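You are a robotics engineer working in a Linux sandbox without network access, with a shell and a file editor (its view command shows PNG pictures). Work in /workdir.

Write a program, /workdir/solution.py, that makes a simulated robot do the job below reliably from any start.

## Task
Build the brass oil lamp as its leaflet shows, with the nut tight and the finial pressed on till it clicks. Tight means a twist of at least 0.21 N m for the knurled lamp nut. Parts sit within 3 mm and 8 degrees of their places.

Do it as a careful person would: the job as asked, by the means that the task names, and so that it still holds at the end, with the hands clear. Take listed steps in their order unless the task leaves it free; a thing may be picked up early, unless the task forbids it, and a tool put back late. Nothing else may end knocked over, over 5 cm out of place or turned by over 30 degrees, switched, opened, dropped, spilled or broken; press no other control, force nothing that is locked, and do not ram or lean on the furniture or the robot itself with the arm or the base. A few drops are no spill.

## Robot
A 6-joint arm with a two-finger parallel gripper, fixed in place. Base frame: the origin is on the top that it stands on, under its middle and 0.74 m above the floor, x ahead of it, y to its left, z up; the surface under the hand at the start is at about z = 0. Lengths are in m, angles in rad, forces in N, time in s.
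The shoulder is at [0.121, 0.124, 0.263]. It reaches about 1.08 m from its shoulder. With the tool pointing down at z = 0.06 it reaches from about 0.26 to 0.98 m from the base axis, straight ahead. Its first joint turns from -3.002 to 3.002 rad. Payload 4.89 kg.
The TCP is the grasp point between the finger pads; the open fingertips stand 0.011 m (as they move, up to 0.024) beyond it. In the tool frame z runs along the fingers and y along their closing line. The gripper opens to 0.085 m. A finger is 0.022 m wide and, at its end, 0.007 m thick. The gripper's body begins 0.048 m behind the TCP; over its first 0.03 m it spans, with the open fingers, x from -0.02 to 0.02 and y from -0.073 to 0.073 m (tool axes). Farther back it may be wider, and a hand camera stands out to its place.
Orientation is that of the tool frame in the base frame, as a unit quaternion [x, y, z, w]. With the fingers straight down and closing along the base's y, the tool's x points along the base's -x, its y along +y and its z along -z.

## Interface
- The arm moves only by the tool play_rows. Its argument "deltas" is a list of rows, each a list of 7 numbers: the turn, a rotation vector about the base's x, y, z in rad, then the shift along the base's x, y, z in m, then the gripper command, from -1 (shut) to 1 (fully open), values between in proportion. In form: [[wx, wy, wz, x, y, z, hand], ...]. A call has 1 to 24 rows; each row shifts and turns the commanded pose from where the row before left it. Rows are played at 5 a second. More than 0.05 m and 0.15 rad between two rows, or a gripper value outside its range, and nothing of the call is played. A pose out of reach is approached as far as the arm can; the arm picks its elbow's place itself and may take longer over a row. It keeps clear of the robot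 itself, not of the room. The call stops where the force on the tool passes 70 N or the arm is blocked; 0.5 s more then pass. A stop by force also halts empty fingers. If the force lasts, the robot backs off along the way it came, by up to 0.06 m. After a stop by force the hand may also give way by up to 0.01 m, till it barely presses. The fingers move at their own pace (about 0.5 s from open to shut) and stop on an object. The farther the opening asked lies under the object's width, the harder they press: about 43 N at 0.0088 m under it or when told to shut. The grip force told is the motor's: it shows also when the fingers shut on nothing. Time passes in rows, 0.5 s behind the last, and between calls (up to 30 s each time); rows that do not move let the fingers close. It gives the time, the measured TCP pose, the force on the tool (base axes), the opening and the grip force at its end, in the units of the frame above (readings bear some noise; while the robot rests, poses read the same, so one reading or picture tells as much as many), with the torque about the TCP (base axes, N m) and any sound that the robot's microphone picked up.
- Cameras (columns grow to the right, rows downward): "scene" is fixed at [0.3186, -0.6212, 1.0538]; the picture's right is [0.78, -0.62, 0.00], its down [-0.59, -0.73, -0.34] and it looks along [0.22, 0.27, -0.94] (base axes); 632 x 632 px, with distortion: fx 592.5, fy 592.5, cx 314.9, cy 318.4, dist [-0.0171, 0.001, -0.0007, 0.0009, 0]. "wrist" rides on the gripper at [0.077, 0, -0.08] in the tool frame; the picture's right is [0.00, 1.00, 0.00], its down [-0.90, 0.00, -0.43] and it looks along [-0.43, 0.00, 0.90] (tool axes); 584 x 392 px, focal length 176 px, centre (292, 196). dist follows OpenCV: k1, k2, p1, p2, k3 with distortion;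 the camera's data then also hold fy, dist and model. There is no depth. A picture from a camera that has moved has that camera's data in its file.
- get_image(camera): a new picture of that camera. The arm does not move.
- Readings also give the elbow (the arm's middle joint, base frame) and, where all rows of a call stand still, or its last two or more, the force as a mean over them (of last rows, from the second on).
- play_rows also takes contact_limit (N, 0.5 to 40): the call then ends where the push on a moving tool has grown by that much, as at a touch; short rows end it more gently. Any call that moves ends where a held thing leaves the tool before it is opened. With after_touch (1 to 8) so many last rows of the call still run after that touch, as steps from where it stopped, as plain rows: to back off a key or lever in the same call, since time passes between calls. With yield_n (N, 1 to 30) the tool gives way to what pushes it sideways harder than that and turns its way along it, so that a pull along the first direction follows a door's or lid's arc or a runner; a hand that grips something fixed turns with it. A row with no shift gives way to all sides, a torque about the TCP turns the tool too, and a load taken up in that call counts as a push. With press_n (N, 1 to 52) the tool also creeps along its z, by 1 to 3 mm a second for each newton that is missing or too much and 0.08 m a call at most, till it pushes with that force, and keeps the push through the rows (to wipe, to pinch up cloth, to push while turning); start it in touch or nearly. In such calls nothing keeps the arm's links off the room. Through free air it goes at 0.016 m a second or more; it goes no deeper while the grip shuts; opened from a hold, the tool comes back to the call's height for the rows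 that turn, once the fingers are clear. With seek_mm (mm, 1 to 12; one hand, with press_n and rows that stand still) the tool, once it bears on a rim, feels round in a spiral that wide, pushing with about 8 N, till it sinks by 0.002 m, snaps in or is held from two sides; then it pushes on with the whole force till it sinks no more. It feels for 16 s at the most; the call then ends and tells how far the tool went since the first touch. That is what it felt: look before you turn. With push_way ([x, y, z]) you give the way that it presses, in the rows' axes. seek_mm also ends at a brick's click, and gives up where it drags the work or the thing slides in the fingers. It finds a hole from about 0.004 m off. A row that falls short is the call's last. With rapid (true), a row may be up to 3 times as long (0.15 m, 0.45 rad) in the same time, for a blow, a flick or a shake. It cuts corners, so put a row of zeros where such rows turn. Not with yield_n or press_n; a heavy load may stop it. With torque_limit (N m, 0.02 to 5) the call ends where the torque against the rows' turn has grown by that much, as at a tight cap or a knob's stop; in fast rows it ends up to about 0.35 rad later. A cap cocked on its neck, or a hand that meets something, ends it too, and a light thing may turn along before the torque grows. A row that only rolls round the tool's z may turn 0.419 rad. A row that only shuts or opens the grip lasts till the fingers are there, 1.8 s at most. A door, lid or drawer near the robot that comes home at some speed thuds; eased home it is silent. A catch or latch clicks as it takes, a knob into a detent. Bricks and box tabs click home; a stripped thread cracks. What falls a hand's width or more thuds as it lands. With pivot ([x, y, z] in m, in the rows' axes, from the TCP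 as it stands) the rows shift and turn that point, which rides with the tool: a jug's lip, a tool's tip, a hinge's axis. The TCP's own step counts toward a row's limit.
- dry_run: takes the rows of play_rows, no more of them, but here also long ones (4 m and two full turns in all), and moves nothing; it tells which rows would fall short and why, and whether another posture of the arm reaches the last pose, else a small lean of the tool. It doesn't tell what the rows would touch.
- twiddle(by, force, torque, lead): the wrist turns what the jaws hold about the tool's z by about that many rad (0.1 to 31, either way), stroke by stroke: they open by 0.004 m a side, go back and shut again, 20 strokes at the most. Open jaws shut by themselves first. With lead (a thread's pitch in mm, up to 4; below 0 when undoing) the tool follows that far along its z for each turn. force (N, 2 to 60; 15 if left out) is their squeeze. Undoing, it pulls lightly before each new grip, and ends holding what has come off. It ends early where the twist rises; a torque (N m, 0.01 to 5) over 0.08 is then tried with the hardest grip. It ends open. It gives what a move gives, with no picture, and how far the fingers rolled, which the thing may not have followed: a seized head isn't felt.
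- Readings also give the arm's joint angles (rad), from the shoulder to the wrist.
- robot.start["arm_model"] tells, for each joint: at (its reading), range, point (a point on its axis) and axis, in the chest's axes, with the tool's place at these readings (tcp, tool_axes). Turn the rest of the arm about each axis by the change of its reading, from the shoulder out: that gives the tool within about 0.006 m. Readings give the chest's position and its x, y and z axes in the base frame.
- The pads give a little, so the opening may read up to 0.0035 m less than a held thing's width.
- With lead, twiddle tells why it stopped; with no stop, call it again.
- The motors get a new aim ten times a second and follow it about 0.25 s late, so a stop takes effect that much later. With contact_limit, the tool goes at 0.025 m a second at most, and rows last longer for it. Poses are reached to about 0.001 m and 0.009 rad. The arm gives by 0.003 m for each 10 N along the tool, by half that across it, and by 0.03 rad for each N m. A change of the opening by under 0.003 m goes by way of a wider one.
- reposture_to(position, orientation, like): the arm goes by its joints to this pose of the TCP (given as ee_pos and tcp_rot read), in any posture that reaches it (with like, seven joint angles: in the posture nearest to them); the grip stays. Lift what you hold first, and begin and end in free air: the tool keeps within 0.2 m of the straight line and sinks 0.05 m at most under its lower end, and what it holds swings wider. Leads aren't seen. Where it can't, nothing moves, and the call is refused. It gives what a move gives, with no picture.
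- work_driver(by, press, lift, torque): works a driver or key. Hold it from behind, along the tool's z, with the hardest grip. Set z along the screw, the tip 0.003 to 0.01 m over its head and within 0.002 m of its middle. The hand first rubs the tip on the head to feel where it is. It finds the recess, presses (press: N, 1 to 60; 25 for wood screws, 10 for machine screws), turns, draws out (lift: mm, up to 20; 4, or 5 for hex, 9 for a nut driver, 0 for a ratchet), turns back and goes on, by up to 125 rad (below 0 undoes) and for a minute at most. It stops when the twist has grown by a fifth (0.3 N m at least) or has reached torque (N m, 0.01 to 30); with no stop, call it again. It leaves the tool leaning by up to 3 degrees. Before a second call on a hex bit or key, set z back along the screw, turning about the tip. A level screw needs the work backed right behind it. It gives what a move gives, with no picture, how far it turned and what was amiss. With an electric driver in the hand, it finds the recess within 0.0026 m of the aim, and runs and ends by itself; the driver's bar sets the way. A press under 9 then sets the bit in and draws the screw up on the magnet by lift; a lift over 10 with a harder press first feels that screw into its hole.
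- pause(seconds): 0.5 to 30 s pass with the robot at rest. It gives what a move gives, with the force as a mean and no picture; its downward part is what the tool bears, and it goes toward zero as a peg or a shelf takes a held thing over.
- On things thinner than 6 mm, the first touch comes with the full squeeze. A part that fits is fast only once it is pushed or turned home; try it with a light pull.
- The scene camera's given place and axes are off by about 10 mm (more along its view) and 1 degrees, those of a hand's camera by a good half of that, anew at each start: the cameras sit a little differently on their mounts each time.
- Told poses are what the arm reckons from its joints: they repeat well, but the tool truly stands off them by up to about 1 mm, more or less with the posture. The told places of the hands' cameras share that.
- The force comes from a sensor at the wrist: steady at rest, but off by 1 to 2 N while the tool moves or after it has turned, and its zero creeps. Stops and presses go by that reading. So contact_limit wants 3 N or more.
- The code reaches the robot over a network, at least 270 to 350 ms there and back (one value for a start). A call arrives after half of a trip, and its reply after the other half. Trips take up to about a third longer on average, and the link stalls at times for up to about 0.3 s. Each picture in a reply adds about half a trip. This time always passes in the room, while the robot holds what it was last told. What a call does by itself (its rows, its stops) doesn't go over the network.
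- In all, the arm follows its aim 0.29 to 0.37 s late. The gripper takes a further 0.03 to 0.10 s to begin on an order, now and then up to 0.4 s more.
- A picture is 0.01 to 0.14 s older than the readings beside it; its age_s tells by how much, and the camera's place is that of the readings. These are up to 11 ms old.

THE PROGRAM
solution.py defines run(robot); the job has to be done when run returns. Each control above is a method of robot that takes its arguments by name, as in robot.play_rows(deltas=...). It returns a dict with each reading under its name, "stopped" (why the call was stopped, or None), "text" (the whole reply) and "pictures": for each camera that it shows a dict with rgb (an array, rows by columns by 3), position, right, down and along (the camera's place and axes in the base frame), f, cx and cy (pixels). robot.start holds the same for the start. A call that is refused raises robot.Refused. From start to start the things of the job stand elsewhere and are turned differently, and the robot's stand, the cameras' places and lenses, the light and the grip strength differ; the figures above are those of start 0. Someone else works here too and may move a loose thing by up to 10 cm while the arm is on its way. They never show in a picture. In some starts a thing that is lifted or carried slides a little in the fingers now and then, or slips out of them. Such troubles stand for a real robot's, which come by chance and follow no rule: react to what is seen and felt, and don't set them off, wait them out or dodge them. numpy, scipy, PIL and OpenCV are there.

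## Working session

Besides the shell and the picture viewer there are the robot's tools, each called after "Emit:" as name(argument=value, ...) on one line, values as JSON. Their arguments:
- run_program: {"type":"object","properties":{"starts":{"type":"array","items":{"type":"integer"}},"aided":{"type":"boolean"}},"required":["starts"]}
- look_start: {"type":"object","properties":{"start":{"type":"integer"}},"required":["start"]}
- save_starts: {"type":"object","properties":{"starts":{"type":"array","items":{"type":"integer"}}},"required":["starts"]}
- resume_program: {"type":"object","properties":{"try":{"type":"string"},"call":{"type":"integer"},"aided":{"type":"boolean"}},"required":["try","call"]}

Start 0 reads:
time: 0.0
ee_pos: [0.5236, -0.0805, 0.3171]
tcp_rot: [-0.002, 1.0, -0.001, 0.001]
wrist_force: [0.0, 0.0, 0.0]
wrist_torque: [0.0, 0.0, 0.0]
grip_width: 0.0852
finger_force: 0.0
joint angles: [-0.461, -0.047, 0.0, 1.951, 1.906, 1.571, -0.463]
elbow: [0.045, 0.015, 0.688]
chest position: [-0.0001, 0.0, 0.2629]
chest axes: [[1.0, 0.0, 0.0], [0.0, 1.0, 0.0], [0.0, 0.0, 1.0]]
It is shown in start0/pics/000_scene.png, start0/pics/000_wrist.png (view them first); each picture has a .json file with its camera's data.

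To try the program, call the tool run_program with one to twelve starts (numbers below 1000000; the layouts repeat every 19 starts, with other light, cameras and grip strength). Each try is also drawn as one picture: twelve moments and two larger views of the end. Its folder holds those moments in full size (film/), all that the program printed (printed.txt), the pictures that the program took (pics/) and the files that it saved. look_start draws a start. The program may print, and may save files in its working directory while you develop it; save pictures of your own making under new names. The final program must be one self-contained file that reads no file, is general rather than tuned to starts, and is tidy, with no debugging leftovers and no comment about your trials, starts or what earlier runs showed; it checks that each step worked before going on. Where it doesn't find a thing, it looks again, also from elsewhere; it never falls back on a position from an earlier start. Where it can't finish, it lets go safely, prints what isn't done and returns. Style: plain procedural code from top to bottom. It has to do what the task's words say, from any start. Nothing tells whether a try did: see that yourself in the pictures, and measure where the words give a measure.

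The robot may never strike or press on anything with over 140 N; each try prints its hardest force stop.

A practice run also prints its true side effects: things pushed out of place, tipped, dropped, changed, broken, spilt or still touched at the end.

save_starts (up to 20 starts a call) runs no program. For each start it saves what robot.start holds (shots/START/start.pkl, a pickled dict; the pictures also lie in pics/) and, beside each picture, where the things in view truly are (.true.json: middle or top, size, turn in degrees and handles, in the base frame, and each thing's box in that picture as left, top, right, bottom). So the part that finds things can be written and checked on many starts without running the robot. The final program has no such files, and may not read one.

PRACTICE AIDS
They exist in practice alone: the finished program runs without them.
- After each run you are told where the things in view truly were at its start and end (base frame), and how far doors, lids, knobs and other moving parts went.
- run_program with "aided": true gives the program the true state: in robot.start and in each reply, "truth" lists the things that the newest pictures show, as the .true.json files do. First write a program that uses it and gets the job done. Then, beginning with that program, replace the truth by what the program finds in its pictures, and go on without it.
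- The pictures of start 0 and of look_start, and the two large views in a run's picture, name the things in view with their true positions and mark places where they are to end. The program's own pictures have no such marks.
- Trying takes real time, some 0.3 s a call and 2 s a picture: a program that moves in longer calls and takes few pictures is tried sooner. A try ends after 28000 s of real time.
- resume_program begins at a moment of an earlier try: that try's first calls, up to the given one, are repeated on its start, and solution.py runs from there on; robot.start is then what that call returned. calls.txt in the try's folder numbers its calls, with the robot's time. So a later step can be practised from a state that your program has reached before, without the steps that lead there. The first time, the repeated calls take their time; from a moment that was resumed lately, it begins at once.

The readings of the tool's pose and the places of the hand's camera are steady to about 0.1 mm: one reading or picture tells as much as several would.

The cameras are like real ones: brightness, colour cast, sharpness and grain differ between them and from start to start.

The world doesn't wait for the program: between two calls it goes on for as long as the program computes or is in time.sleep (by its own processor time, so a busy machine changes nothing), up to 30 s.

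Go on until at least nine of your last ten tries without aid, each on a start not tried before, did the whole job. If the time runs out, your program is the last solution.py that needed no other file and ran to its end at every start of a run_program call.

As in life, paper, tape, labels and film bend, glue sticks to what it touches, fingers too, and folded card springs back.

```bash
cd /workdir; ls -laR . | head -50; cat start0/pics/*.json; nproc; free -g; python3 -V
```

```text
.:
total 16
drwxr-xr-x  4 agent agent 4096 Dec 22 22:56 .
drwxr-xr-x 22 root  root  4096 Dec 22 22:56 ..
drwxr-xr-x  2 agent agent 4096 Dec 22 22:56 pics
drwxr-xr-x  3 agent agent 4096 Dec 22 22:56 start0

./pics:
total 8
drwxr-xr-x 2 agent agent 4096 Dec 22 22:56 .
drwxr-xr-x 4 agent agent 4096 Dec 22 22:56 ..

./start0:
total 12
drwxr-xr-x 3 agent agent 4096 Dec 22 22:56 .
drwxr-xr-x 4 agent agent 4096 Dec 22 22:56 ..
drwxr-xr-x 2 agent agent 4096 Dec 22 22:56 pics

./start0/pics:
total 972
drwxr-xr-x 2 agent agent   4096 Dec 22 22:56 .
drwxr-xr-x 3 agent agent   4096 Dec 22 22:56 ..
-rw-r--r-- 1 agent agent    276 Jan  1  1970 000_scene.json
-rw-r--r-- 1 agent agent 613956 Jan  1  1970 000_scene.png
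-rw-r--r-- 1 agent agent    195 Jan  1  1970 000_wrist.json
-rw-r--r-- 1 agent agent 361957 Jan  1  1970 000_wrist.png
{"position": [0.3186, -0.6212, 1.0538], "right": [0.7806, -0.625, 0.0], "down": [-0.5868, -0.7329, -0.3443], "along": [0.2152, 0.2688, -0.9389], "f": 592.5, "cx": 314.9, "cy": 318.4, "fy": 592.5, "dist": [-0.0171, 0.001, -0.0007, 0.0009, 0], "model": "radial", "age_s": 0.034}{"position": [0.4477, -0.0812, 0.3977], "right": [-0.003, 1.0, -0.0003], "down": [0.9017, 0.0028, 0.4322], "along": [0.4322, 0.001, -0.9017], "f": 175.5, "cx": 292.0, "cy": 196.0, "age_s": 0.025}2
               total        used        free      shared  buff/cache   available
Mem:               3           0           3           0           0           3
Swap:              0           0           0
Python 3.13.15
```

View /workdir/start0/pics/000_scene.png

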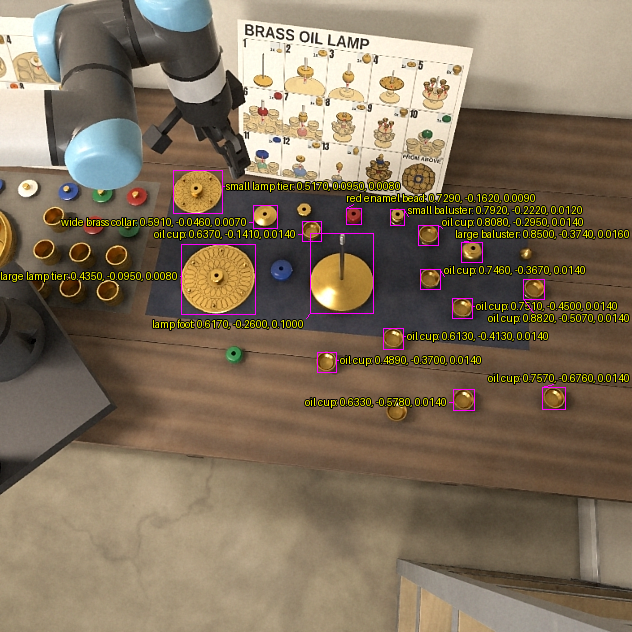

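View /workdir/start0/pics/000_wrist.png

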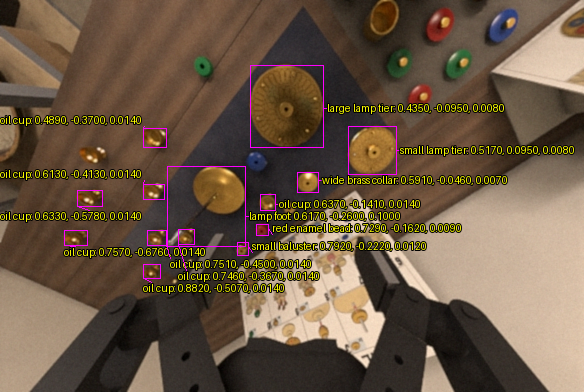

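Emit:
save_starts(starts=[0,1,2,3,4,5,6,7,8,9,10,11,12,13,14,15,16,17,18])

```text
shots/0: start.pkl, pics/000_scene.true.json, pics/000_wrist.true.json
shots/1: start.pkl, pics/000_scene.true.json, pics/000_wrist.true.json
shots/2: start.pkl, pics/000_scene.true.json, pics/000_wrist.true.json
shots/3: start.pkl, pics/000_scene.true.json, pics/000_wrist.true.json
shots/4: start.pkl, pics/000_scene.true.json, pics/000_wrist.true.json
shots/5: start.pkl, pics/000_scene.true.json, pics/000_wrist.true.json
shots/6: start.pkl, pics/000_scene.true.json, pics/000_wrist.true.json
shots/7: start.pkl, pics/000_scene.true.json, pics/000_wrist.true.json
shots/8: start.pkl, pics/000_scene.true.json, pics/000_wrist.true.json
shots/9: start.pkl, pics/000_scene.true.json, pics/000_wrist.true.json
shots/10: start.pkl, pics/000_scene.true.json, pics/000_wrist.true.json
shots/11: start.pkl, pics/000_scene.true.json, pics/000_wrist.true.json
shots/12: start.pkl, pics/000_scene.true.json, pics/000_wrist.true.json
shots/13: start.pkl, pics/000_scene.true.json, pics/000_wrist.true.json
shots/14: start.pkl, pics/000_scene.true.json, pics/000_wrist.true.json
shots/15: start.pkl, pics/000_scene.true.json, pics/000_wrist.true.json
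shots/16: start.pkl, pics/000_scene.true.json, pics/000_wrist.true.json
shots/17: start.pkl, pics/000_scene.true.json, pics/000_wrist.true.json
shots/18: start.pkl, pics/000_scene.true.json, pics/000_wrist.true.json
```

```bash
cd /workdir; ls -R shots | head -30; cat shots/0/pics/*scene*.true.json; python3 -c "
import pickle
d=pickle.load(open('shots/0/start.pkl','rb'))
for k,v in d.items():
    if k!='pictures': print(k,v)
print({k:{a:(b if a!='rgb' else b.shape) for a,b in v.items()} for k,v in d['pictures'].items()})
"; pip list 2>/dev/null
```

```text
shots:
0
1
10
11
12
13
14
15
16
17
18
2
3
4
5
6
7
8
9

shots/0:
pics
start.pkl

shots/0/pics:
000_scene.json
000_scene.png
000_scene.true.json
000_wrist.json
{"time_s": 0.0, "things": [{"name": "lamp foot", "centre": [0.617, -0.26, 0.1], "size": [0.122, 0.122, 0.2], "yaw": -45.0, "tilt": 0, "foot_top_z": [0.0, 0.2], "box": [310, 233, 373, 313]}, {"name": "wide brass collar", "centre": [0.591, -0.046, 0.007], "size": [0.048, 0.048, 0.014], "yaw": 96.0, "tilt": 0, "foot_top_z": [0.0, 0.014], "box": [253, 205, 277, 228]}, {"name": "large baluster", "centre": [0.85, -0.374, 0.016], "size": [0.04, 0.04, 0.032], "yaw": 67.0, "tilt": 0, "foot_top_z": [0.0, 0.032], "box": [461, 242, 482, 262]}, {"name": "large lamp tier", "centre": [0.435, -0.095, 0.008], "size": [0.148, 0.148, 0.016], "yaw": -42.0, "tilt": 0, "foot_top_z": [0.0, 0.016], "box": [181, 244, 255, 314]}, {"name": "oil cup", "centre": [0.808, -0.295, 0.014], "size": [0.036, 0.034, 0.028], "yaw": 137.0, "tilt": 0, "foot_top_z": [0.0, 0.028], "box": [418, 225, 438, 245]}, {"name": "oil cup", "centre": [0.757, -0.676, 0.014], "size": [0.036, 0.034, 0.028], "yaw": -58.0, "tilt": 0, "foot_top_z": [0.0, 0.028], "box": [542, 387, 565, 409]}, {"name": "oil cup", "centre":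 [0.613, -0.413, 0.014], "size": [0.036, 0.034, 0.028], "yaw": 125.0, "tilt": 0, "foot_top_z": [0.0, 0.028], "box": [383, 328, 403, 349]}, {"name": "oil cup", "centre": [0.489, -0.37, 0.014], "size": [0.036, 0.034, 0.028], "yaw": 88.0, "tilt": 0, "foot_top_z": [0.0, 0.028], "box": [317, 352, 336, 372]}, {"name": "oil cup", "centre": [0.633, -0.578, 0.014], "size": [0.036, 0.034, 0.028], "yaw": -145.0, "tilt": 0, "foot_top_z": [0.0, 0.028], "box": [453, 389, 474, 410]}, {"name": "oil cup", "centre": [0.751, -0.45, 0.014], "size": [0.036, 0.034, 0.028], "yaw": -72.0, "tilt": 0, "foot_top_z": [0.0, 0.028], "box": [452, 298, 472, 318]}, {"name": "red enamel bead", "centre": [0.729, -0.162, 0.009], "size": [0.032, 0.032, 0.017], "yaw": -81.0, "tilt": 0, "foot_top_z": [0.0, 0.017], "box": [346, 208, 361, 224]}, {"name": "small baluster", "centre": [0.792, -0.222, 0.012], "size": [0.028, 0.028, 0.024], "yaw": 155.0, "tilt": 0, "foot_top_z": [0.0, 0.024], "box": [390, 209, 404, 225]}, {"name": "small lamp tier", "centre": [0.517, 0.095, 0.008], "size": [0.104, 0.104, 0.016], "yaw": -35.0, "tilt": 0, "foot_top_z": [0.0, 0.016], "box": [173, 170, 222, 213]}, {"name": "oil cup", "centre": [0.637, -0.141, 0.014], "size": [0.036, 0.034, 0.028], "yaw": -5.0, "tilt": 0, "foot_top_z": [0.0, 0.028], "box": [302, 221, 321, 241]}, {"name": "oil cup", "centre": [0.746, -0.367, 0.014], "size": [0.036, 0.034, 0.028], "yaw": -115.0, "tilt": 0, "foot_top_z": [0.0, 0.028], "box": [420, 269, 440, 289]}, {"name": "oil cup", "centre": [0.882, -0.507, 0.014], "size": [0.036, 0.034, 0.028], "yaw": -158.0, "tilt": 0, "foot_top_z": [0.0, 0.028], "box": [523, 279, 544, 299]}]}stopped None
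text time: 0.0
ee_pos: [0.5236, -0.0805, 0.3171]
tcp_rot: [-0.002, 1.0, -0.001, 0.001]
wrist_force: [0.0, 0.0, 0.0]
wrist_torque: [0.0, 0.0, 0.0]
grip_width: 0.0852
finger_force: 0.0
joint angles: [-0.461, -0.047, 0.0, 1.951, 1.906, 1.571, -0.463]
elbow: [0.045, 0.015, 0.688]
chest position: [-0.0001, 0.0, 0.2629]
chest axes: [[1.0, 0.0, 0.0], [0.0, 1.0, 0.0], [0.0, 0.0, 1.0]]
time 0.0
ee_pos [0.5236, -0.0805, 0.3171]
tcp_rot [-0.002, 1.0, -0.001, 0.001]
wrist_force [0.0, 0.0, 0.0]
wrist_torque [0.0, 0.0, 0.0]
grip_width 0.0852
finger_force 0.0
joint angles [-0.461, -0.047, 0.0, 1.951, 1.906, 1.571, -0.463]
elbow [0.045, 0.015, 0.688]
chest position [-0.0001, 0.0, 0.2629]
chest axes [[1.0, 0.0, 0.0], [0.0, 1.0, 0.0], [0.0, 0.0, 1.0]]
arm_model {'at': [-0.46059, -0.04643, 0.0, 1.95093, 1.90625, 1.57097, -0.46321], 'range': [[-2.96706, 2.96706], [-1.65806, 1.95477], [0.0, 0.0], [0.03491, 2.86234], [-1.15192, 4.76475], [-2.96706, 2.96706], [-3.05433, 3.05433]], 'point': [[0.06, 0.0, 0.0], [0.1213, 0.1236, 0.0], [0.1213, 0.1236, 0.0], [0.0455, 0.015, 0.4246], [0.3772, -0.1496, 0.2962], [0.4337, -0.0358, 0.2962], [0.5234, -0.0804, 0.1964]], 'axis': [[0.0, 0.0, 1.0], [0.4445, 0.8958, 0.0], [0.0, 0.0, 0.0], [0.4445, 0.8958, 0.0], [-0.4445, -0.8958, 0.0], [-0.8958, 0.4445, -0.0018], [0.0016, -0.0009, -1.0]], 'slides': [False, False, False, False, False, False, False], 'tcp': [0.5236, -0.0805, 0.0543], 'tool_axes': [[-1.0, -0.0027, -0.0016], [-0.0027, 1.0, -0.0009], [0.0016, -0.0009, -1.0]]}
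{'scene': {'position': array([ 0.3186, -0.6212,  1.0538]), 'right': array([ 0.7806, -0.625 ,  0.    ]), 'down': array([-0.5868, -0.7329, -0.3443]), 'along': array([ 0.2152,  0.2688, -0.9389]), 'f': 592.5, 'cx': 314.9, 'cy': 318.4, 'fy': 592.5, 'dist': array([-0.0171,  0.001 , -0.0007,  0.0009,  0.    ]), 'model': 'radial', 'age_s': 0.034, 'rgb': (632, 632, 3)}, 'wrist': {'position': array([ 0.4477, -0.0812,  0.3977]), 'right': array([-3.e-03,  1.e+00, -3.e-04]), 'down': array([0.9017, 0.0028, 0.4322]), 'along': array([ 0.4322,  0.001 , -0.9017]), 'f': 175.5, 'cx': 292.0, 'cy': 196.0, 'age_s': 0.025, 'rgb': (392, 584, 3)}}
```

View /workdir/v/leaf0.png

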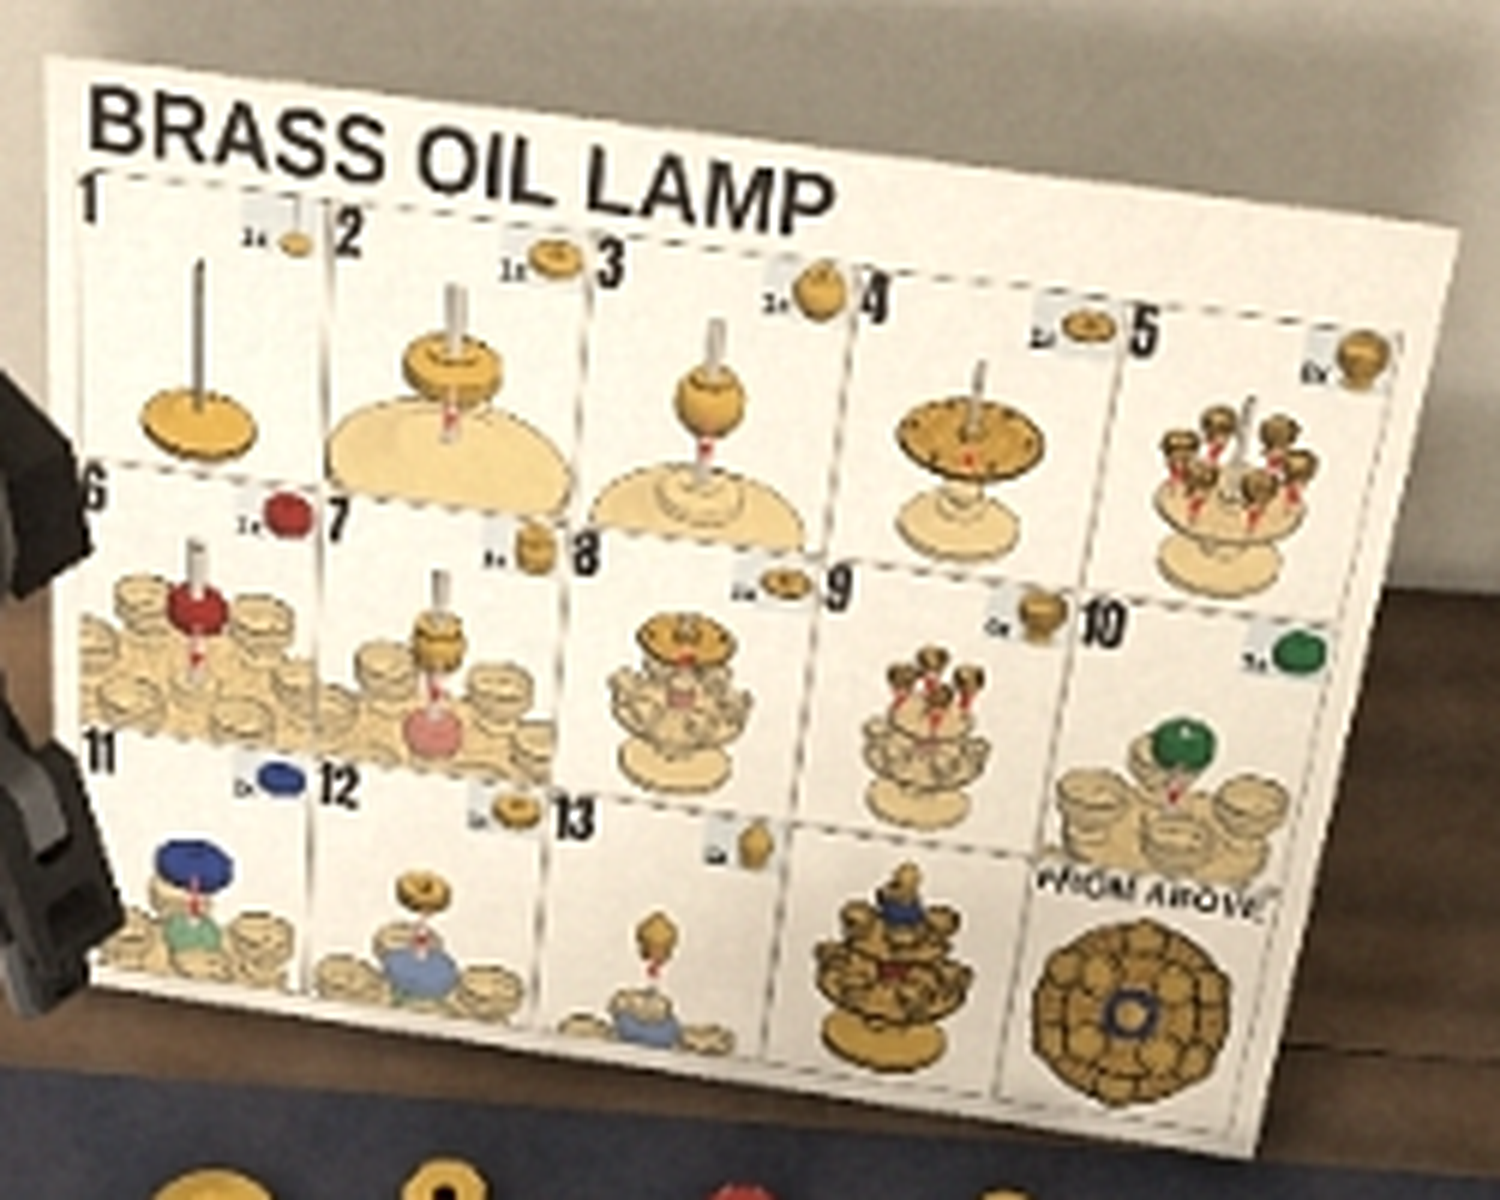

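View /workdir/v/m0.png

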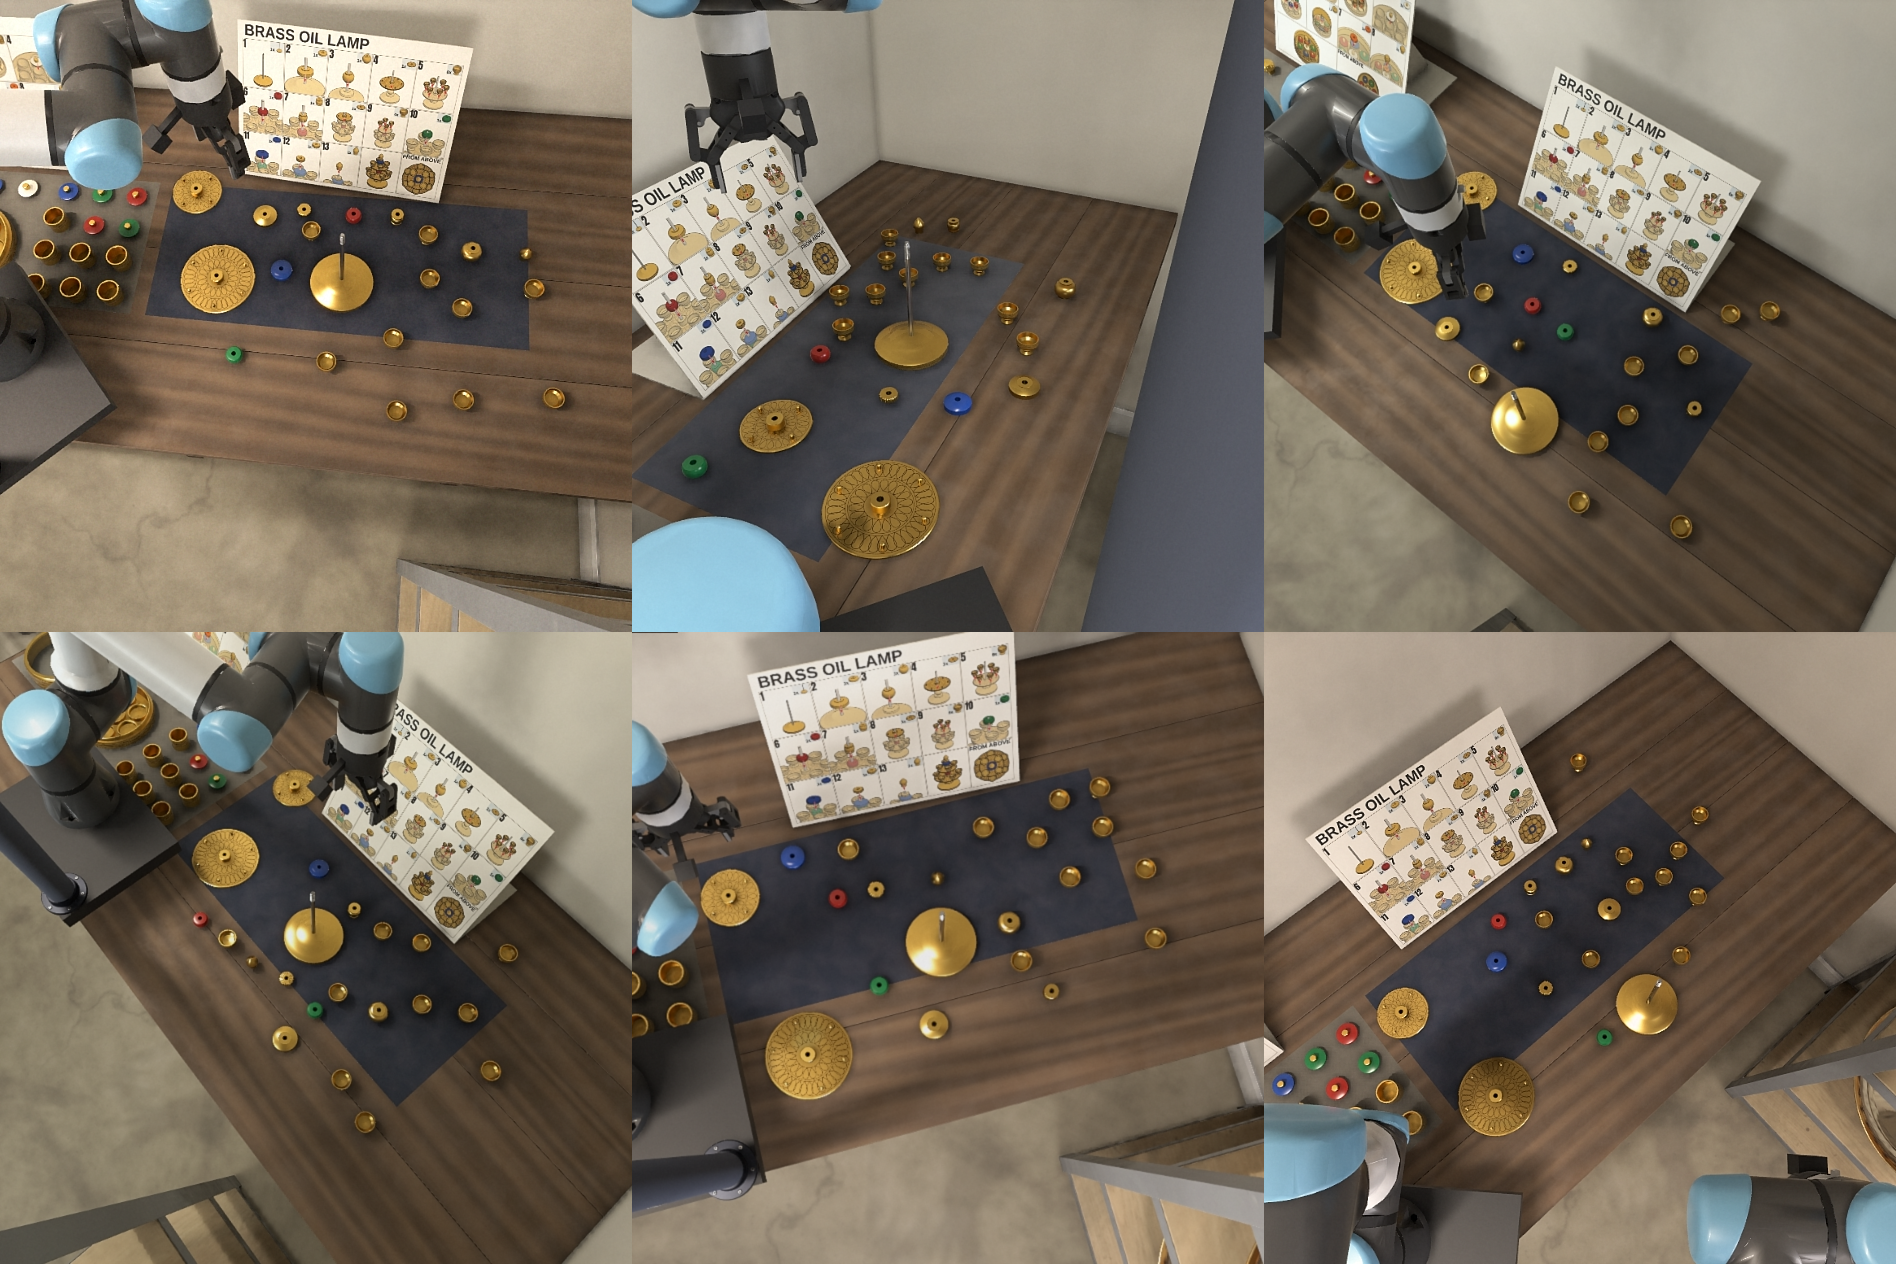

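View /workdir/v/m6.png

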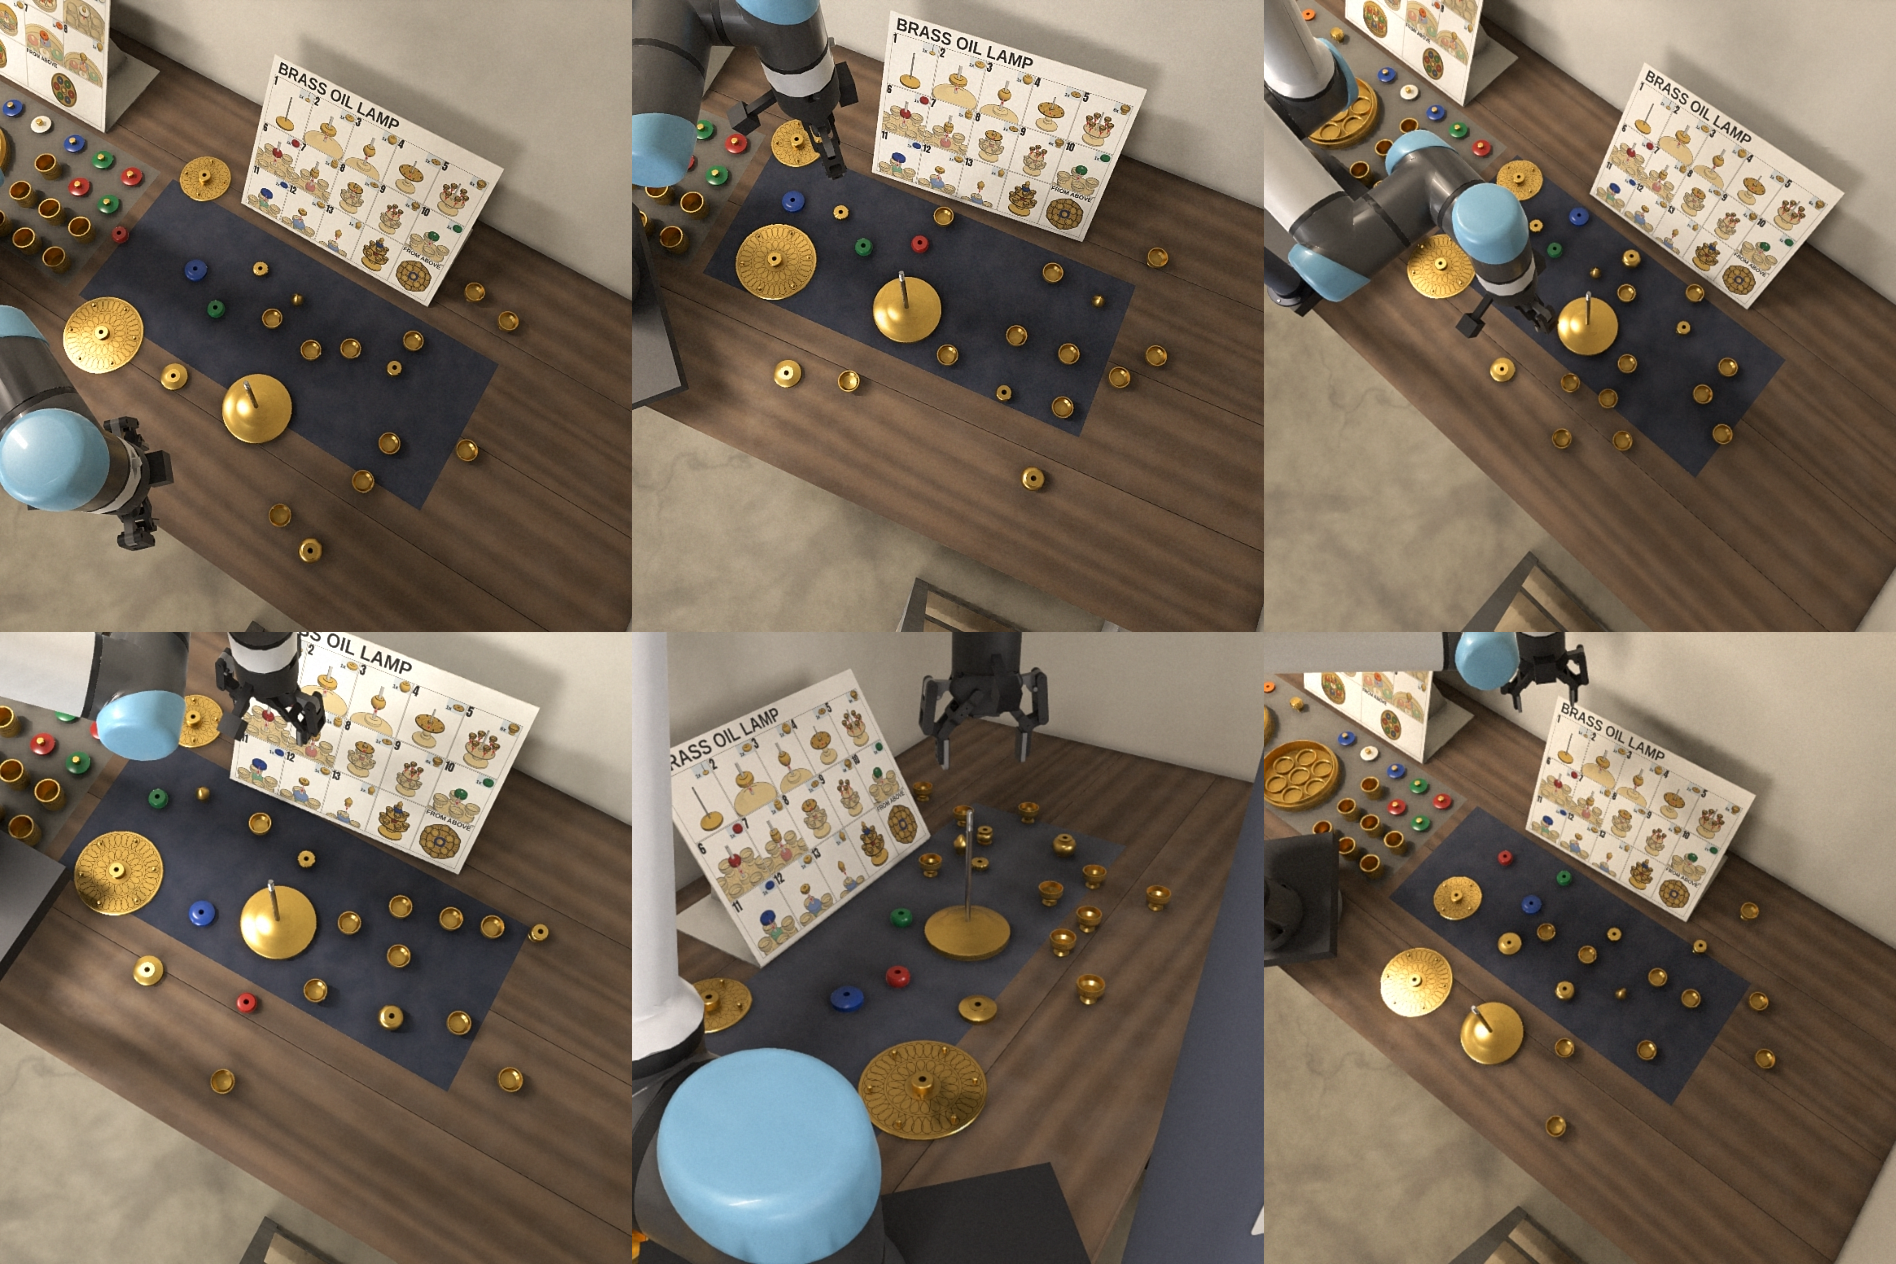

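View /workdir/v/m12.png

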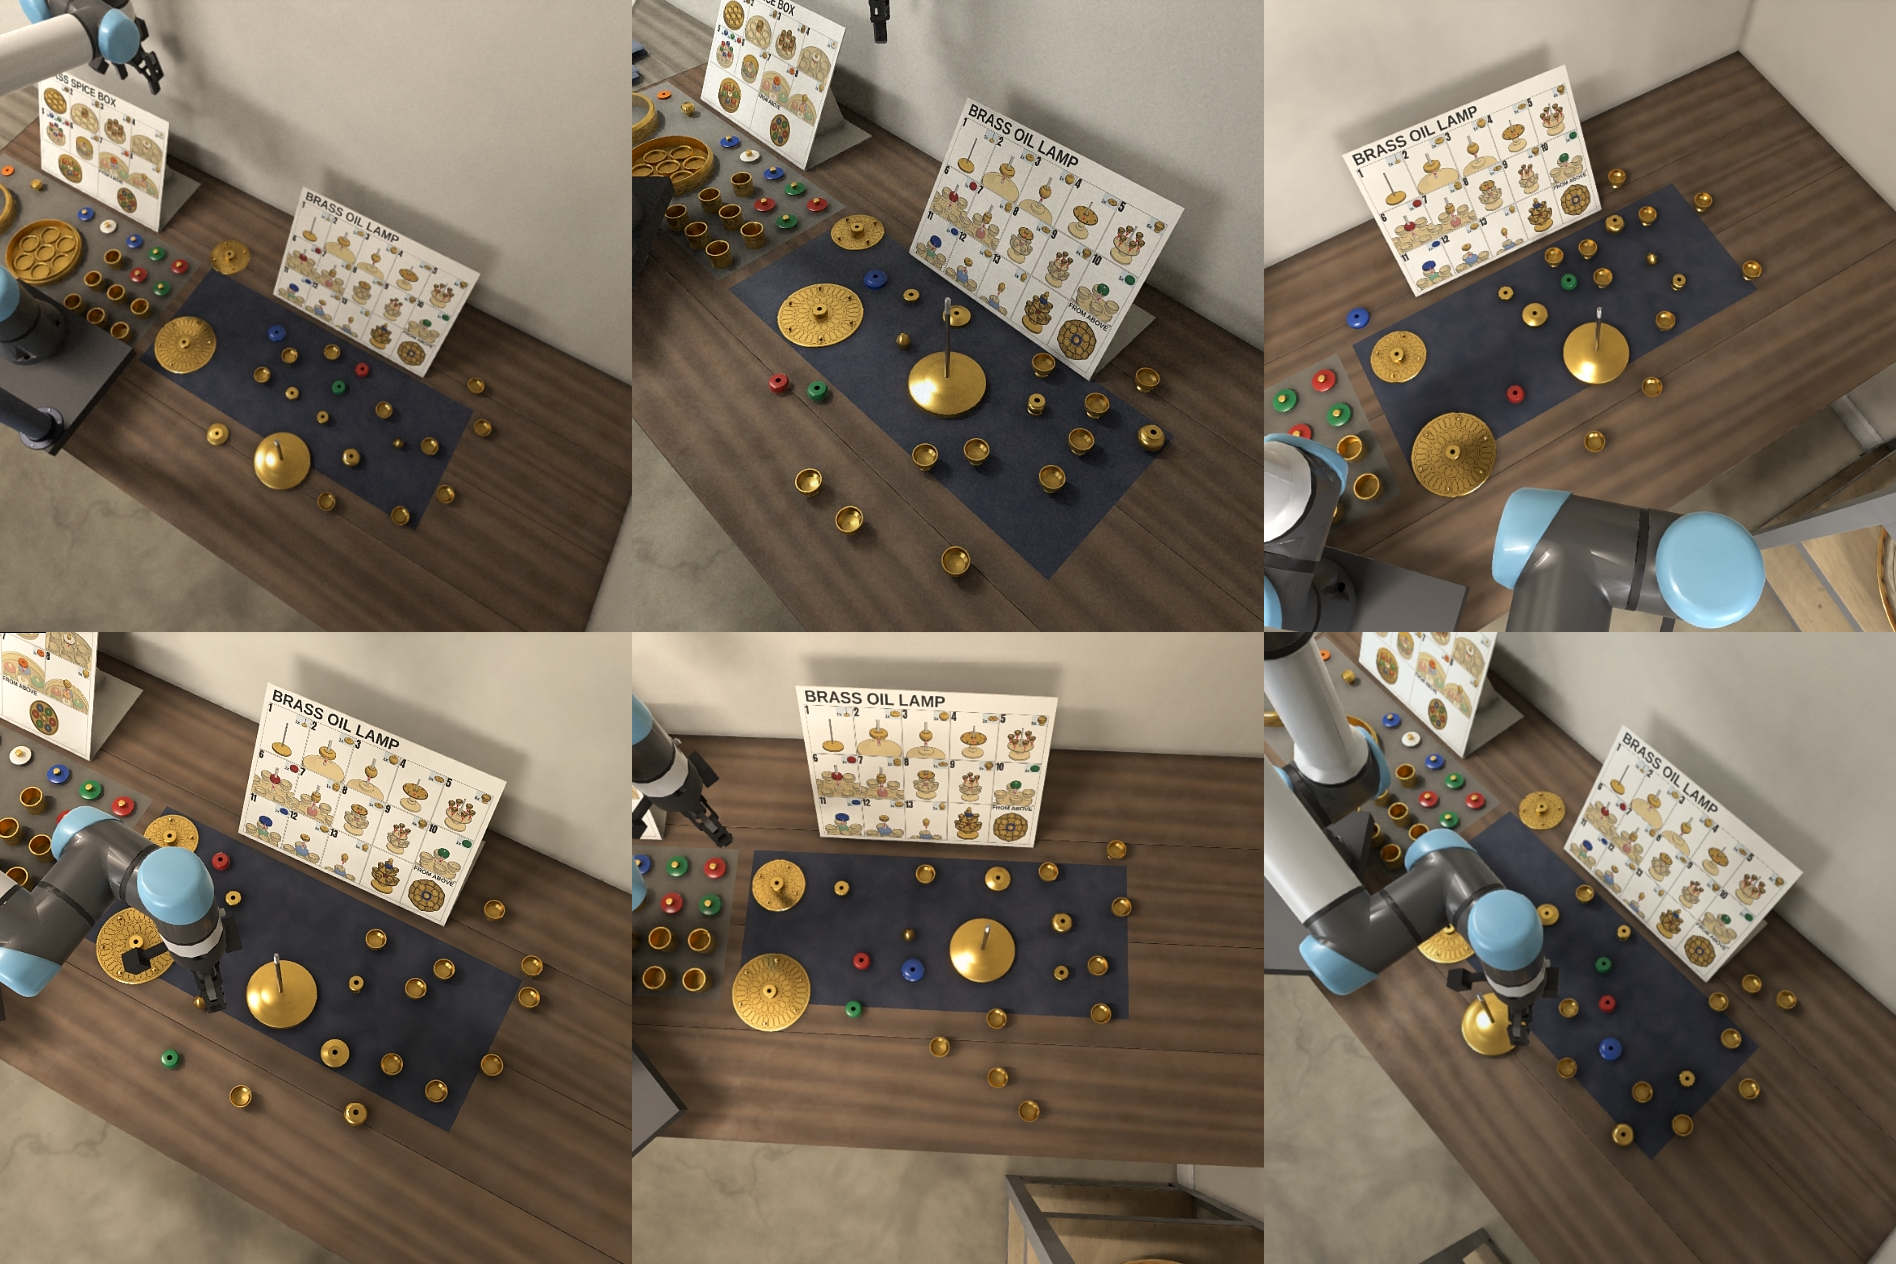

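```bash
cd /workdir; python3 -c "
import pickle, json, numpy as np
names={}
for i in range(19):
    d=pickle.load(open(f'shots/{i}/start.pkl','rb'))
    T={}
    for c in ['scene','wrist']:
        for t in json.load(open(f'shots/{i}/pics/000_{c}.true.json'))['things']:
            T[(t['name'],tuple(t['centre']))]=t
            names.setdefault(t['name'],set()).add(tuple(t['size']))
    s=d['pictures']['scene'];w=d['pictures']['wrist']
    P=np.array([t['centre'] for t in T.values()])
    r=np.hypot(P[:,0],P[:,1])
    foot=[t['centre'][:2]+[t['yaw']] for t in T.values() if t['name']=='lamp foot']
    print(i,len(T),d['ee_pos'],'cam',s['position'],s['f'],s['rgb'].shape,w['f'],w['rgb'].shape,'dist' in w,'r %.2f %.2f'%(r.min(),r.max()),'foot',foot, d['chest position'])
for n in names: print(n,names[n])
"

```

```text
0 16 [0.5236, -0.0805, 0.3171] cam [ 0.3186 -0.6212  1.0538] 592.5 (632, 632, 3) 175.5 (392, 584, 3) False r 0.45 1.02 foot [[0.617, -0.26, -45.0]] [-0.0001, 0.0, 0.2629]
1 16 [0.5945, -0.0993, 0.3435] cam [-0.1598 -0.0526  0.6518] 617.4 (632, 632, 3) 175.5 (392, 584, 3) False r 0.36 1.11 foot [[0.622, -0.291, -143.0]] [0.0, 0.0, 0.263]
2 16 [0.5216, -0.2516, 0.3165] cam [ 0.6445 -0.6609  1.0595] 580.8 (632, 632, 3) 175.5 (392, 584, 3) False r 0.39 1.03 foot [[0.571, -0.419, 118.0]] [0.0001, -0.0003, 0.2628]
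3 16 [0.3895, -0.4725, 0.2894] cam [-0.013  -0.8492  1.031 ] 532.6 (632, 632, 3) 175.5 (392, 584, 3) False r 0.34 1.00 foot [[0.252, -0.52, -90.0]] [-0.0001, -0.0002, 0.2629]
4 16 [0.373, -0.2599, 0.2784] cam [-0.111  -0.4825  1.4033] 820.8 (632, 632, 3) 175.5 (392, 584, 3) False r 0.32 1.01 foot [[0.198, -0.582, 88.0]] [0.0001, -0.0, 0.2629]
5 16 [0.1994, -0.5646, 0.3419] cam [ 0.2675 -0.3065  1.1213] 566.7 (632, 632, 3) 175.5 (392, 584, 3) False r 0.34 1.09 foot [[0.51, -0.426, -58.0]] [0.0, -0.0, 0.2629]
6 16 [0.4264, -0.479, 0.2936] cam [ 0.6047 -0.5784  1.0741] 600.2 (632, 632, 3) 175.5 (392, 584, 3) False r 0.35 1.09 foot [[0.567, -0.357, 92.0]] [-0.0001, -0.0, 0.263]
7 16 [0.4901, -0.0453, 0.3509] cam [ 0.4632 -0.5286  1.1176] 632.2 (632, 632, 3) 175.5 (392, 584, 3) False r 0.34 1.03 foot [[0.533, -0.199, -139.0]] [0.0, 0.0001, 0.2629]
8 16 [0.1391, -0.5807, 0.2585] cam [ 0.006  -0.8352  1.0407] 532.9 (632, 632, 3) 175.5 (392, 584, 3) False r 0.34 1.00 foot [[0.243, -0.634, -83.0]] [0.0001, 0.0002, 0.263]
9 16 [0.4347, -0.4226, 0.2586] cam [ 0.0273 -0.7248  1.0642] 679.0 (632, 632, 3) 175.5 (392, 584, 3) False r 0.32 1.00 foot [[0.255, -0.52, -89.0]] [0.0, 0.0001, 0.263]
10 16 [0.5863, -0.2658, 0.2891] cam [-0.2071 -0.0473  0.642 ] 751.7 (632, 632, 3) 175.5 (392, 584, 3) False r 0.37 1.08 foot [[0.617, -0.26, -45.0]] [0.0002, 0.0001, 0.2629]
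11 16 [-0.1618, 0.5963, 0.3304] cam [0.5745 0.5357 1.053 ] 525.0 (632, 632, 3) 175.5 (392, 584, 3) False r 0.33 1.03 foot [[0.329, 0.409, 86.0]] [0.0, 0.0, 0.263]
12 16 [0.6156, 0.0514, 0.3531] cam [-0.0277 -0.7969  1.1887] 538.7 (632, 632, 3) 175.5 (392, 584, 3) False r 0.36 1.04 foot [[0.129, -0.616, 34.0]] [-0.0001, -0.0002, 0.263]
13 16 [0.5593, 0.2693, 0.3266] cam [ 0.6562 -0.8965  0.8481] 654.6 (632, 632, 3) 175.5 (392, 584, 3) False r 0.47 1.04 foot [[0.672, -0.281, 145.0]] [0.0001, 0.0001, 0.263]
14 16 [0.2243, -0.4611, 0.3117] cam [ 0.1938 -0.3746  1.0402] 596.3 (632, 632, 3) 175.5 (392, 584, 3) False r 0.36 1.06 foot [[0.587, -0.308, 34.0]] [0.0001, 0.0001, 0.2629]
15 16 [0.4992, -0.3119, 0.2916] cam [ 0.5561 -0.7095  1.3454] 820.8 (632, 632, 3) 175.5 (392, 584, 3) False r 0.40 1.09 foot [[0.6, -0.282, -53.0]] [0.0001, -0.0001, 0.2629]
16 16 [0.5038, 0.0663, 0.2531] cam [ 0.5209 -0.4718  1.0876] 594.0 (632, 632, 3) 175.5 (392, 584, 3) False r 0.40 1.11 foot [[0.721, -0.344, 151.0]] [-0.0, -0.0001, 0.2629]
17 16 [0.5079, -0.3052, 0.2454] cam [ 0.5764 -0.5496  1.08  ] 566.0 (632, 632, 3) 175.5 (392, 584, 3) False r 0.33 1.02 foot [[0.429, -0.279, -28.0]] [0.0, 0.0001, 0.2632]
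18 16 [0.3257, -0.5295, 0.3438] cam [-0.0106 -0.7786  1.0768] 626.2 (632, 632, 3) 175.5 (392, 584, 3) False r 0.33 1.03 foot [[0.154, -0.528, 162.0]] [0.0002, 0.0001, 0.2629]
lamp foot {(0.122, 0.122, 0.2)}
wide brass collar {(0.048, 0.048, 0.014)}
large baluster {(0.04, 0.04, 0.032)}
large lamp tier {(0.148, 0.148, 0.016)}
oil cup {(0.036, 0.034, 0.028)}
red enamel bead {(0.032, 0.032, 0.017)}
small baluster {(0.028, 0.028, 0.024)}
small lamp tier {(0.104, 0.104, 0.016)}
```

```bash
cd /workdir; cat > geo.py <<'E'
import pickle, json, numpy as np, cv2
def load(i): return pickle.load(open(f'/workdir/shots/{i}/start.pkl','rb'))
def truth(i):
    T={}
    for c in ['scene','wrist']:
        for t in json.load(open(f'/workdir/shots/{i}/pics/000_{c}.true.json'))['things']:
            T[(t['name'],tuple(t['centre']))]=t
    return list(T.values())
def project(c,P):
    P=np.asarray(P,float)-c['position']
    z=P@c['along'];x=P@c['right']/z;y=P@c['down']/z
    if 'dist' in c:
        k1,k2,p1,p2,k3=c['dist'];r=x*x+y*y;g=1+k1*r+k2*r*r+k3*r**3
        x,y=x*g+2*p1*x*y+p2*(r+2*x*x),y*g+p1*(r+2*y*y)+2*p2*x*y
    return np.stack([c['cx']+c['f']*x,c['cy']+c.get('fy',c['f'])*y],-1)
E
python3 -c "
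from geo import *
from PIL import Image
ims=[]
for i in range(19):
    d=load(i);T=truth(i)
    r=sorted([(round(float(np.hypot(t['centre'][0]-.06,t['centre'][1])),3),t['name']) for t in T])
    print(i,r[:2],r[-4:],[x for x in r if 'foot' in x[1]], d['pictures']['scene'].get('model'),d['pictures']['scene'].get('dist'))
    c=d['pictures']['scene']
    g=np.arange(-1.2,1.2,.005);X,Y=np.meshgrid(-g,-g,indexing='ij')
    uv=project(c,np.stack([X,Y,0*X],-1)).astype(np.float32)
    im=cv2.remap(c['rgb'],uv[...,0],uv[...,1],1)
    cv2.circle(im,(240,240-12),int(.92/.005),(255,0,0));cv2.circle(im,(240,240-12),3,(255,0,0));cv2.putText(im,str(i),(5,20),0,.7,(255,255,0))
    ims.append(im[:380])
ims.append(ims[0]*0)
Image.fromarray(np.vstack([np.hstack(ims[k:k+4]) for k in range(0,20,4)])).save('v/top.png')
"

```

```text
0 [(0.387, 'large lamp tier'), (0.467, 'small lamp tier')] [(0.825, 'oil cup'), (0.874, 'large baluster'), (0.966, 'oil cup'), (0.971, 'oil cup')] [(0.615, 'lamp foot')] radial [-0.0171  0.001  -0.0007  0.0009  0.    ]
1 [(0.311, 'large lamp tier'), (0.46, 'small lamp tier')] [(0.884, 'oil cup'), (0.886, 'oil cup'), (0.98, 'oil cup'), (1.054, 'small baluster')] [(0.633, 'lamp foot')] radial [-0.0171  0.001  -0.0007  0.0009  0.    ]
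2 [(0.336, 'large lamp tier'), (0.441, 'wide brass collar')] [(0.898, 'oil cup'), (0.932, 'small baluster'), (0.967, 'oil cup'), (0.987, 'oil cup')] [(0.661, 'lamp foot')] radial [-0.0171  0.001  -0.0007  0.0009  0.    ]
3 [(0.3, 'large lamp tier'), (0.342, 'red enamel bead')] [(0.812, 'oil cup'), (0.862, 'oil cup'), (0.895, 'oil cup'), (0.98, 'oil cup')] [(0.554, 'lamp foot')] radial [-0.0171  0.001  -0.0007  0.0009  0.    ]
4 [(0.315, 'large lamp tier'), (0.395, 'small lamp tier')] [(0.942, 'oil cup'), (0.951, 'oil cup'), (0.978, 'oil cup'), (0.991, 'oil cup')] [(0.598, 'lamp foot')] radial [-0.0171  0.001  -0.0007  0.0009  0.    ]
5 [(0.29, 'large lamp tier'), (0.406, 'small lamp tier')] [(0.853, 'oil cup'), (0.86, 'oil cup'), (1.024, 'oil cup'), (1.028, 'oil cup')] [(0.62, 'lamp foot')] radial [-0.0171  0.001  -0.0007  0.0009  0.    ]
6 [(0.302, 'large lamp tier'), (0.316, 'red enamel bead')] [(0.86, 'oil cup'), (0.973, 'oil cup'), (0.982, 'oil cup'), (1.031, 'oil cup')] [(0.62, 'lamp foot')] radial [-0.0171  0.001  -0.0007  0.0009  0.    ]
7 [(0.282, 'large lamp tier'), (0.333, 'wide brass collar')] [(0.802, 'oil cup'), (0.89, 'oil cup'), (0.953, 'oil cup'), (0.97, 'oil cup')] [(0.513, 'lamp foot')] radial [-0.0171  0.001  -0.0007  0.0009  0.    ]
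8 [(0.323, 'large lamp tier'), (0.454, 'small lamp tier')] [(0.845, 'oil cup'), (0.92, 'oil cup'), (0.946, 'oil cup'), (0.984, 'oil cup')] [(0.66, 'lamp foot')] radial [-0.0171  0.001  -0.0007  0.0009  0.    ]
9 [(0.282, 'large lamp tier'), (0.381, 'wide brass collar')] [(0.866, 'oil cup'), (0.894, 'oil cup'), (0.962, 'oil cup'), (0.97, 'small baluster')] [(0.555, 'lamp foot')] radial [-0.0171  0.001  -0.0007  0.0009  0.    ]
10 [(0.319, 'large lamp tier'), (0.459, 'wide brass collar')] [(0.877, 'large baluster'), (0.883, 'small baluster'), (0.972, 'oil cup'), (1.026, 'oil cup')] [(0.615, 'lamp foot')] radial [-0.0171  0.001  -0.0007  0.0009  0.    ]
11 [(0.298, 'large lamp tier'), (0.362, 'small lamp tier')] [(0.864, 'small baluster'), (0.974, 'oil cup'), (0.978, 'oil cup'), (1.0, 'oil cup')] [(0.49, 'lamp foot')] radial [-0.0171  0.001  -0.0007  0.0009  0.    ]
12 [(0.323, 'large lamp tier'), (0.463, 'wide brass collar')] [(0.913, 'oil cup'), (0.967, 'oil cup'), (1.006, 'oil cup'), (1.022, 'oil cup')] [(0.62, 'lamp foot')] radial [-0.0171  0.001  -0.0007  0.0009  0.    ]
13 [(0.415, 'large lamp tier'), (0.448, 'small lamp tier')] [(0.896, 'oil cup'), (0.901, 'oil cup'), (0.966, 'oil cup'), (0.988, 'large baluster')] [(0.673, 'lamp foot')] radial [-0.0171  0.001  -0.0007  0.0009  0.    ]
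14 [(0.306, 'large lamp tier'), (0.434, 'small lamp tier')] [(0.907, 'oil cup'), (0.95, 'oil cup'), (0.954, 'oil cup'), (1.008, 'oil cup')] [(0.61, 'lamp foot')] radial [-0.0171  0.001  -0.0007  0.0009  0.    ]
15 [(0.34, 'large lamp tier'), (0.429, 'small lamp tier')] [(0.974, 'oil cup'), (0.98, 'oil cup'), (1.028, 'oil cup'), (1.033, 'oil cup')] [(0.609, 'lamp foot')] radial [-0.0171  0.001  -0.0007  0.0009  0.    ]
16 [(0.343, 'large lamp tier'), (0.457, 'small lamp tier')] [(0.936, 'oil cup'), (0.945, 'oil cup'), (1.02, 'oil cup'), (1.053, 'oil cup')] [(0.745, 'lamp foot')] radial [-0.0171  0.001  -0.0007  0.0009  0.    ]
17 [(0.274, 'large lamp tier'), (0.46, 'wide brass collar')] [(0.871, 'oil cup'), (0.887, 'oil cup'), (0.931, 'oil cup'), (0.957, 'oil cup')] [(0.463, 'lamp foot')] radial [-0.0171  0.001  -0.0007  0.0009  0.    ]
18 [(0.294, 'large lamp tier'), (0.433, 'small lamp tier')] [(0.902, 'oil cup'), (0.932, 'oil cup'), (0.96, 'oil cup'), (1.008, 'oil cup')] [(0.536, 'lamp foot')] radial [-0.0171  0.001  -0.0007  0.0009  0.    ]
```

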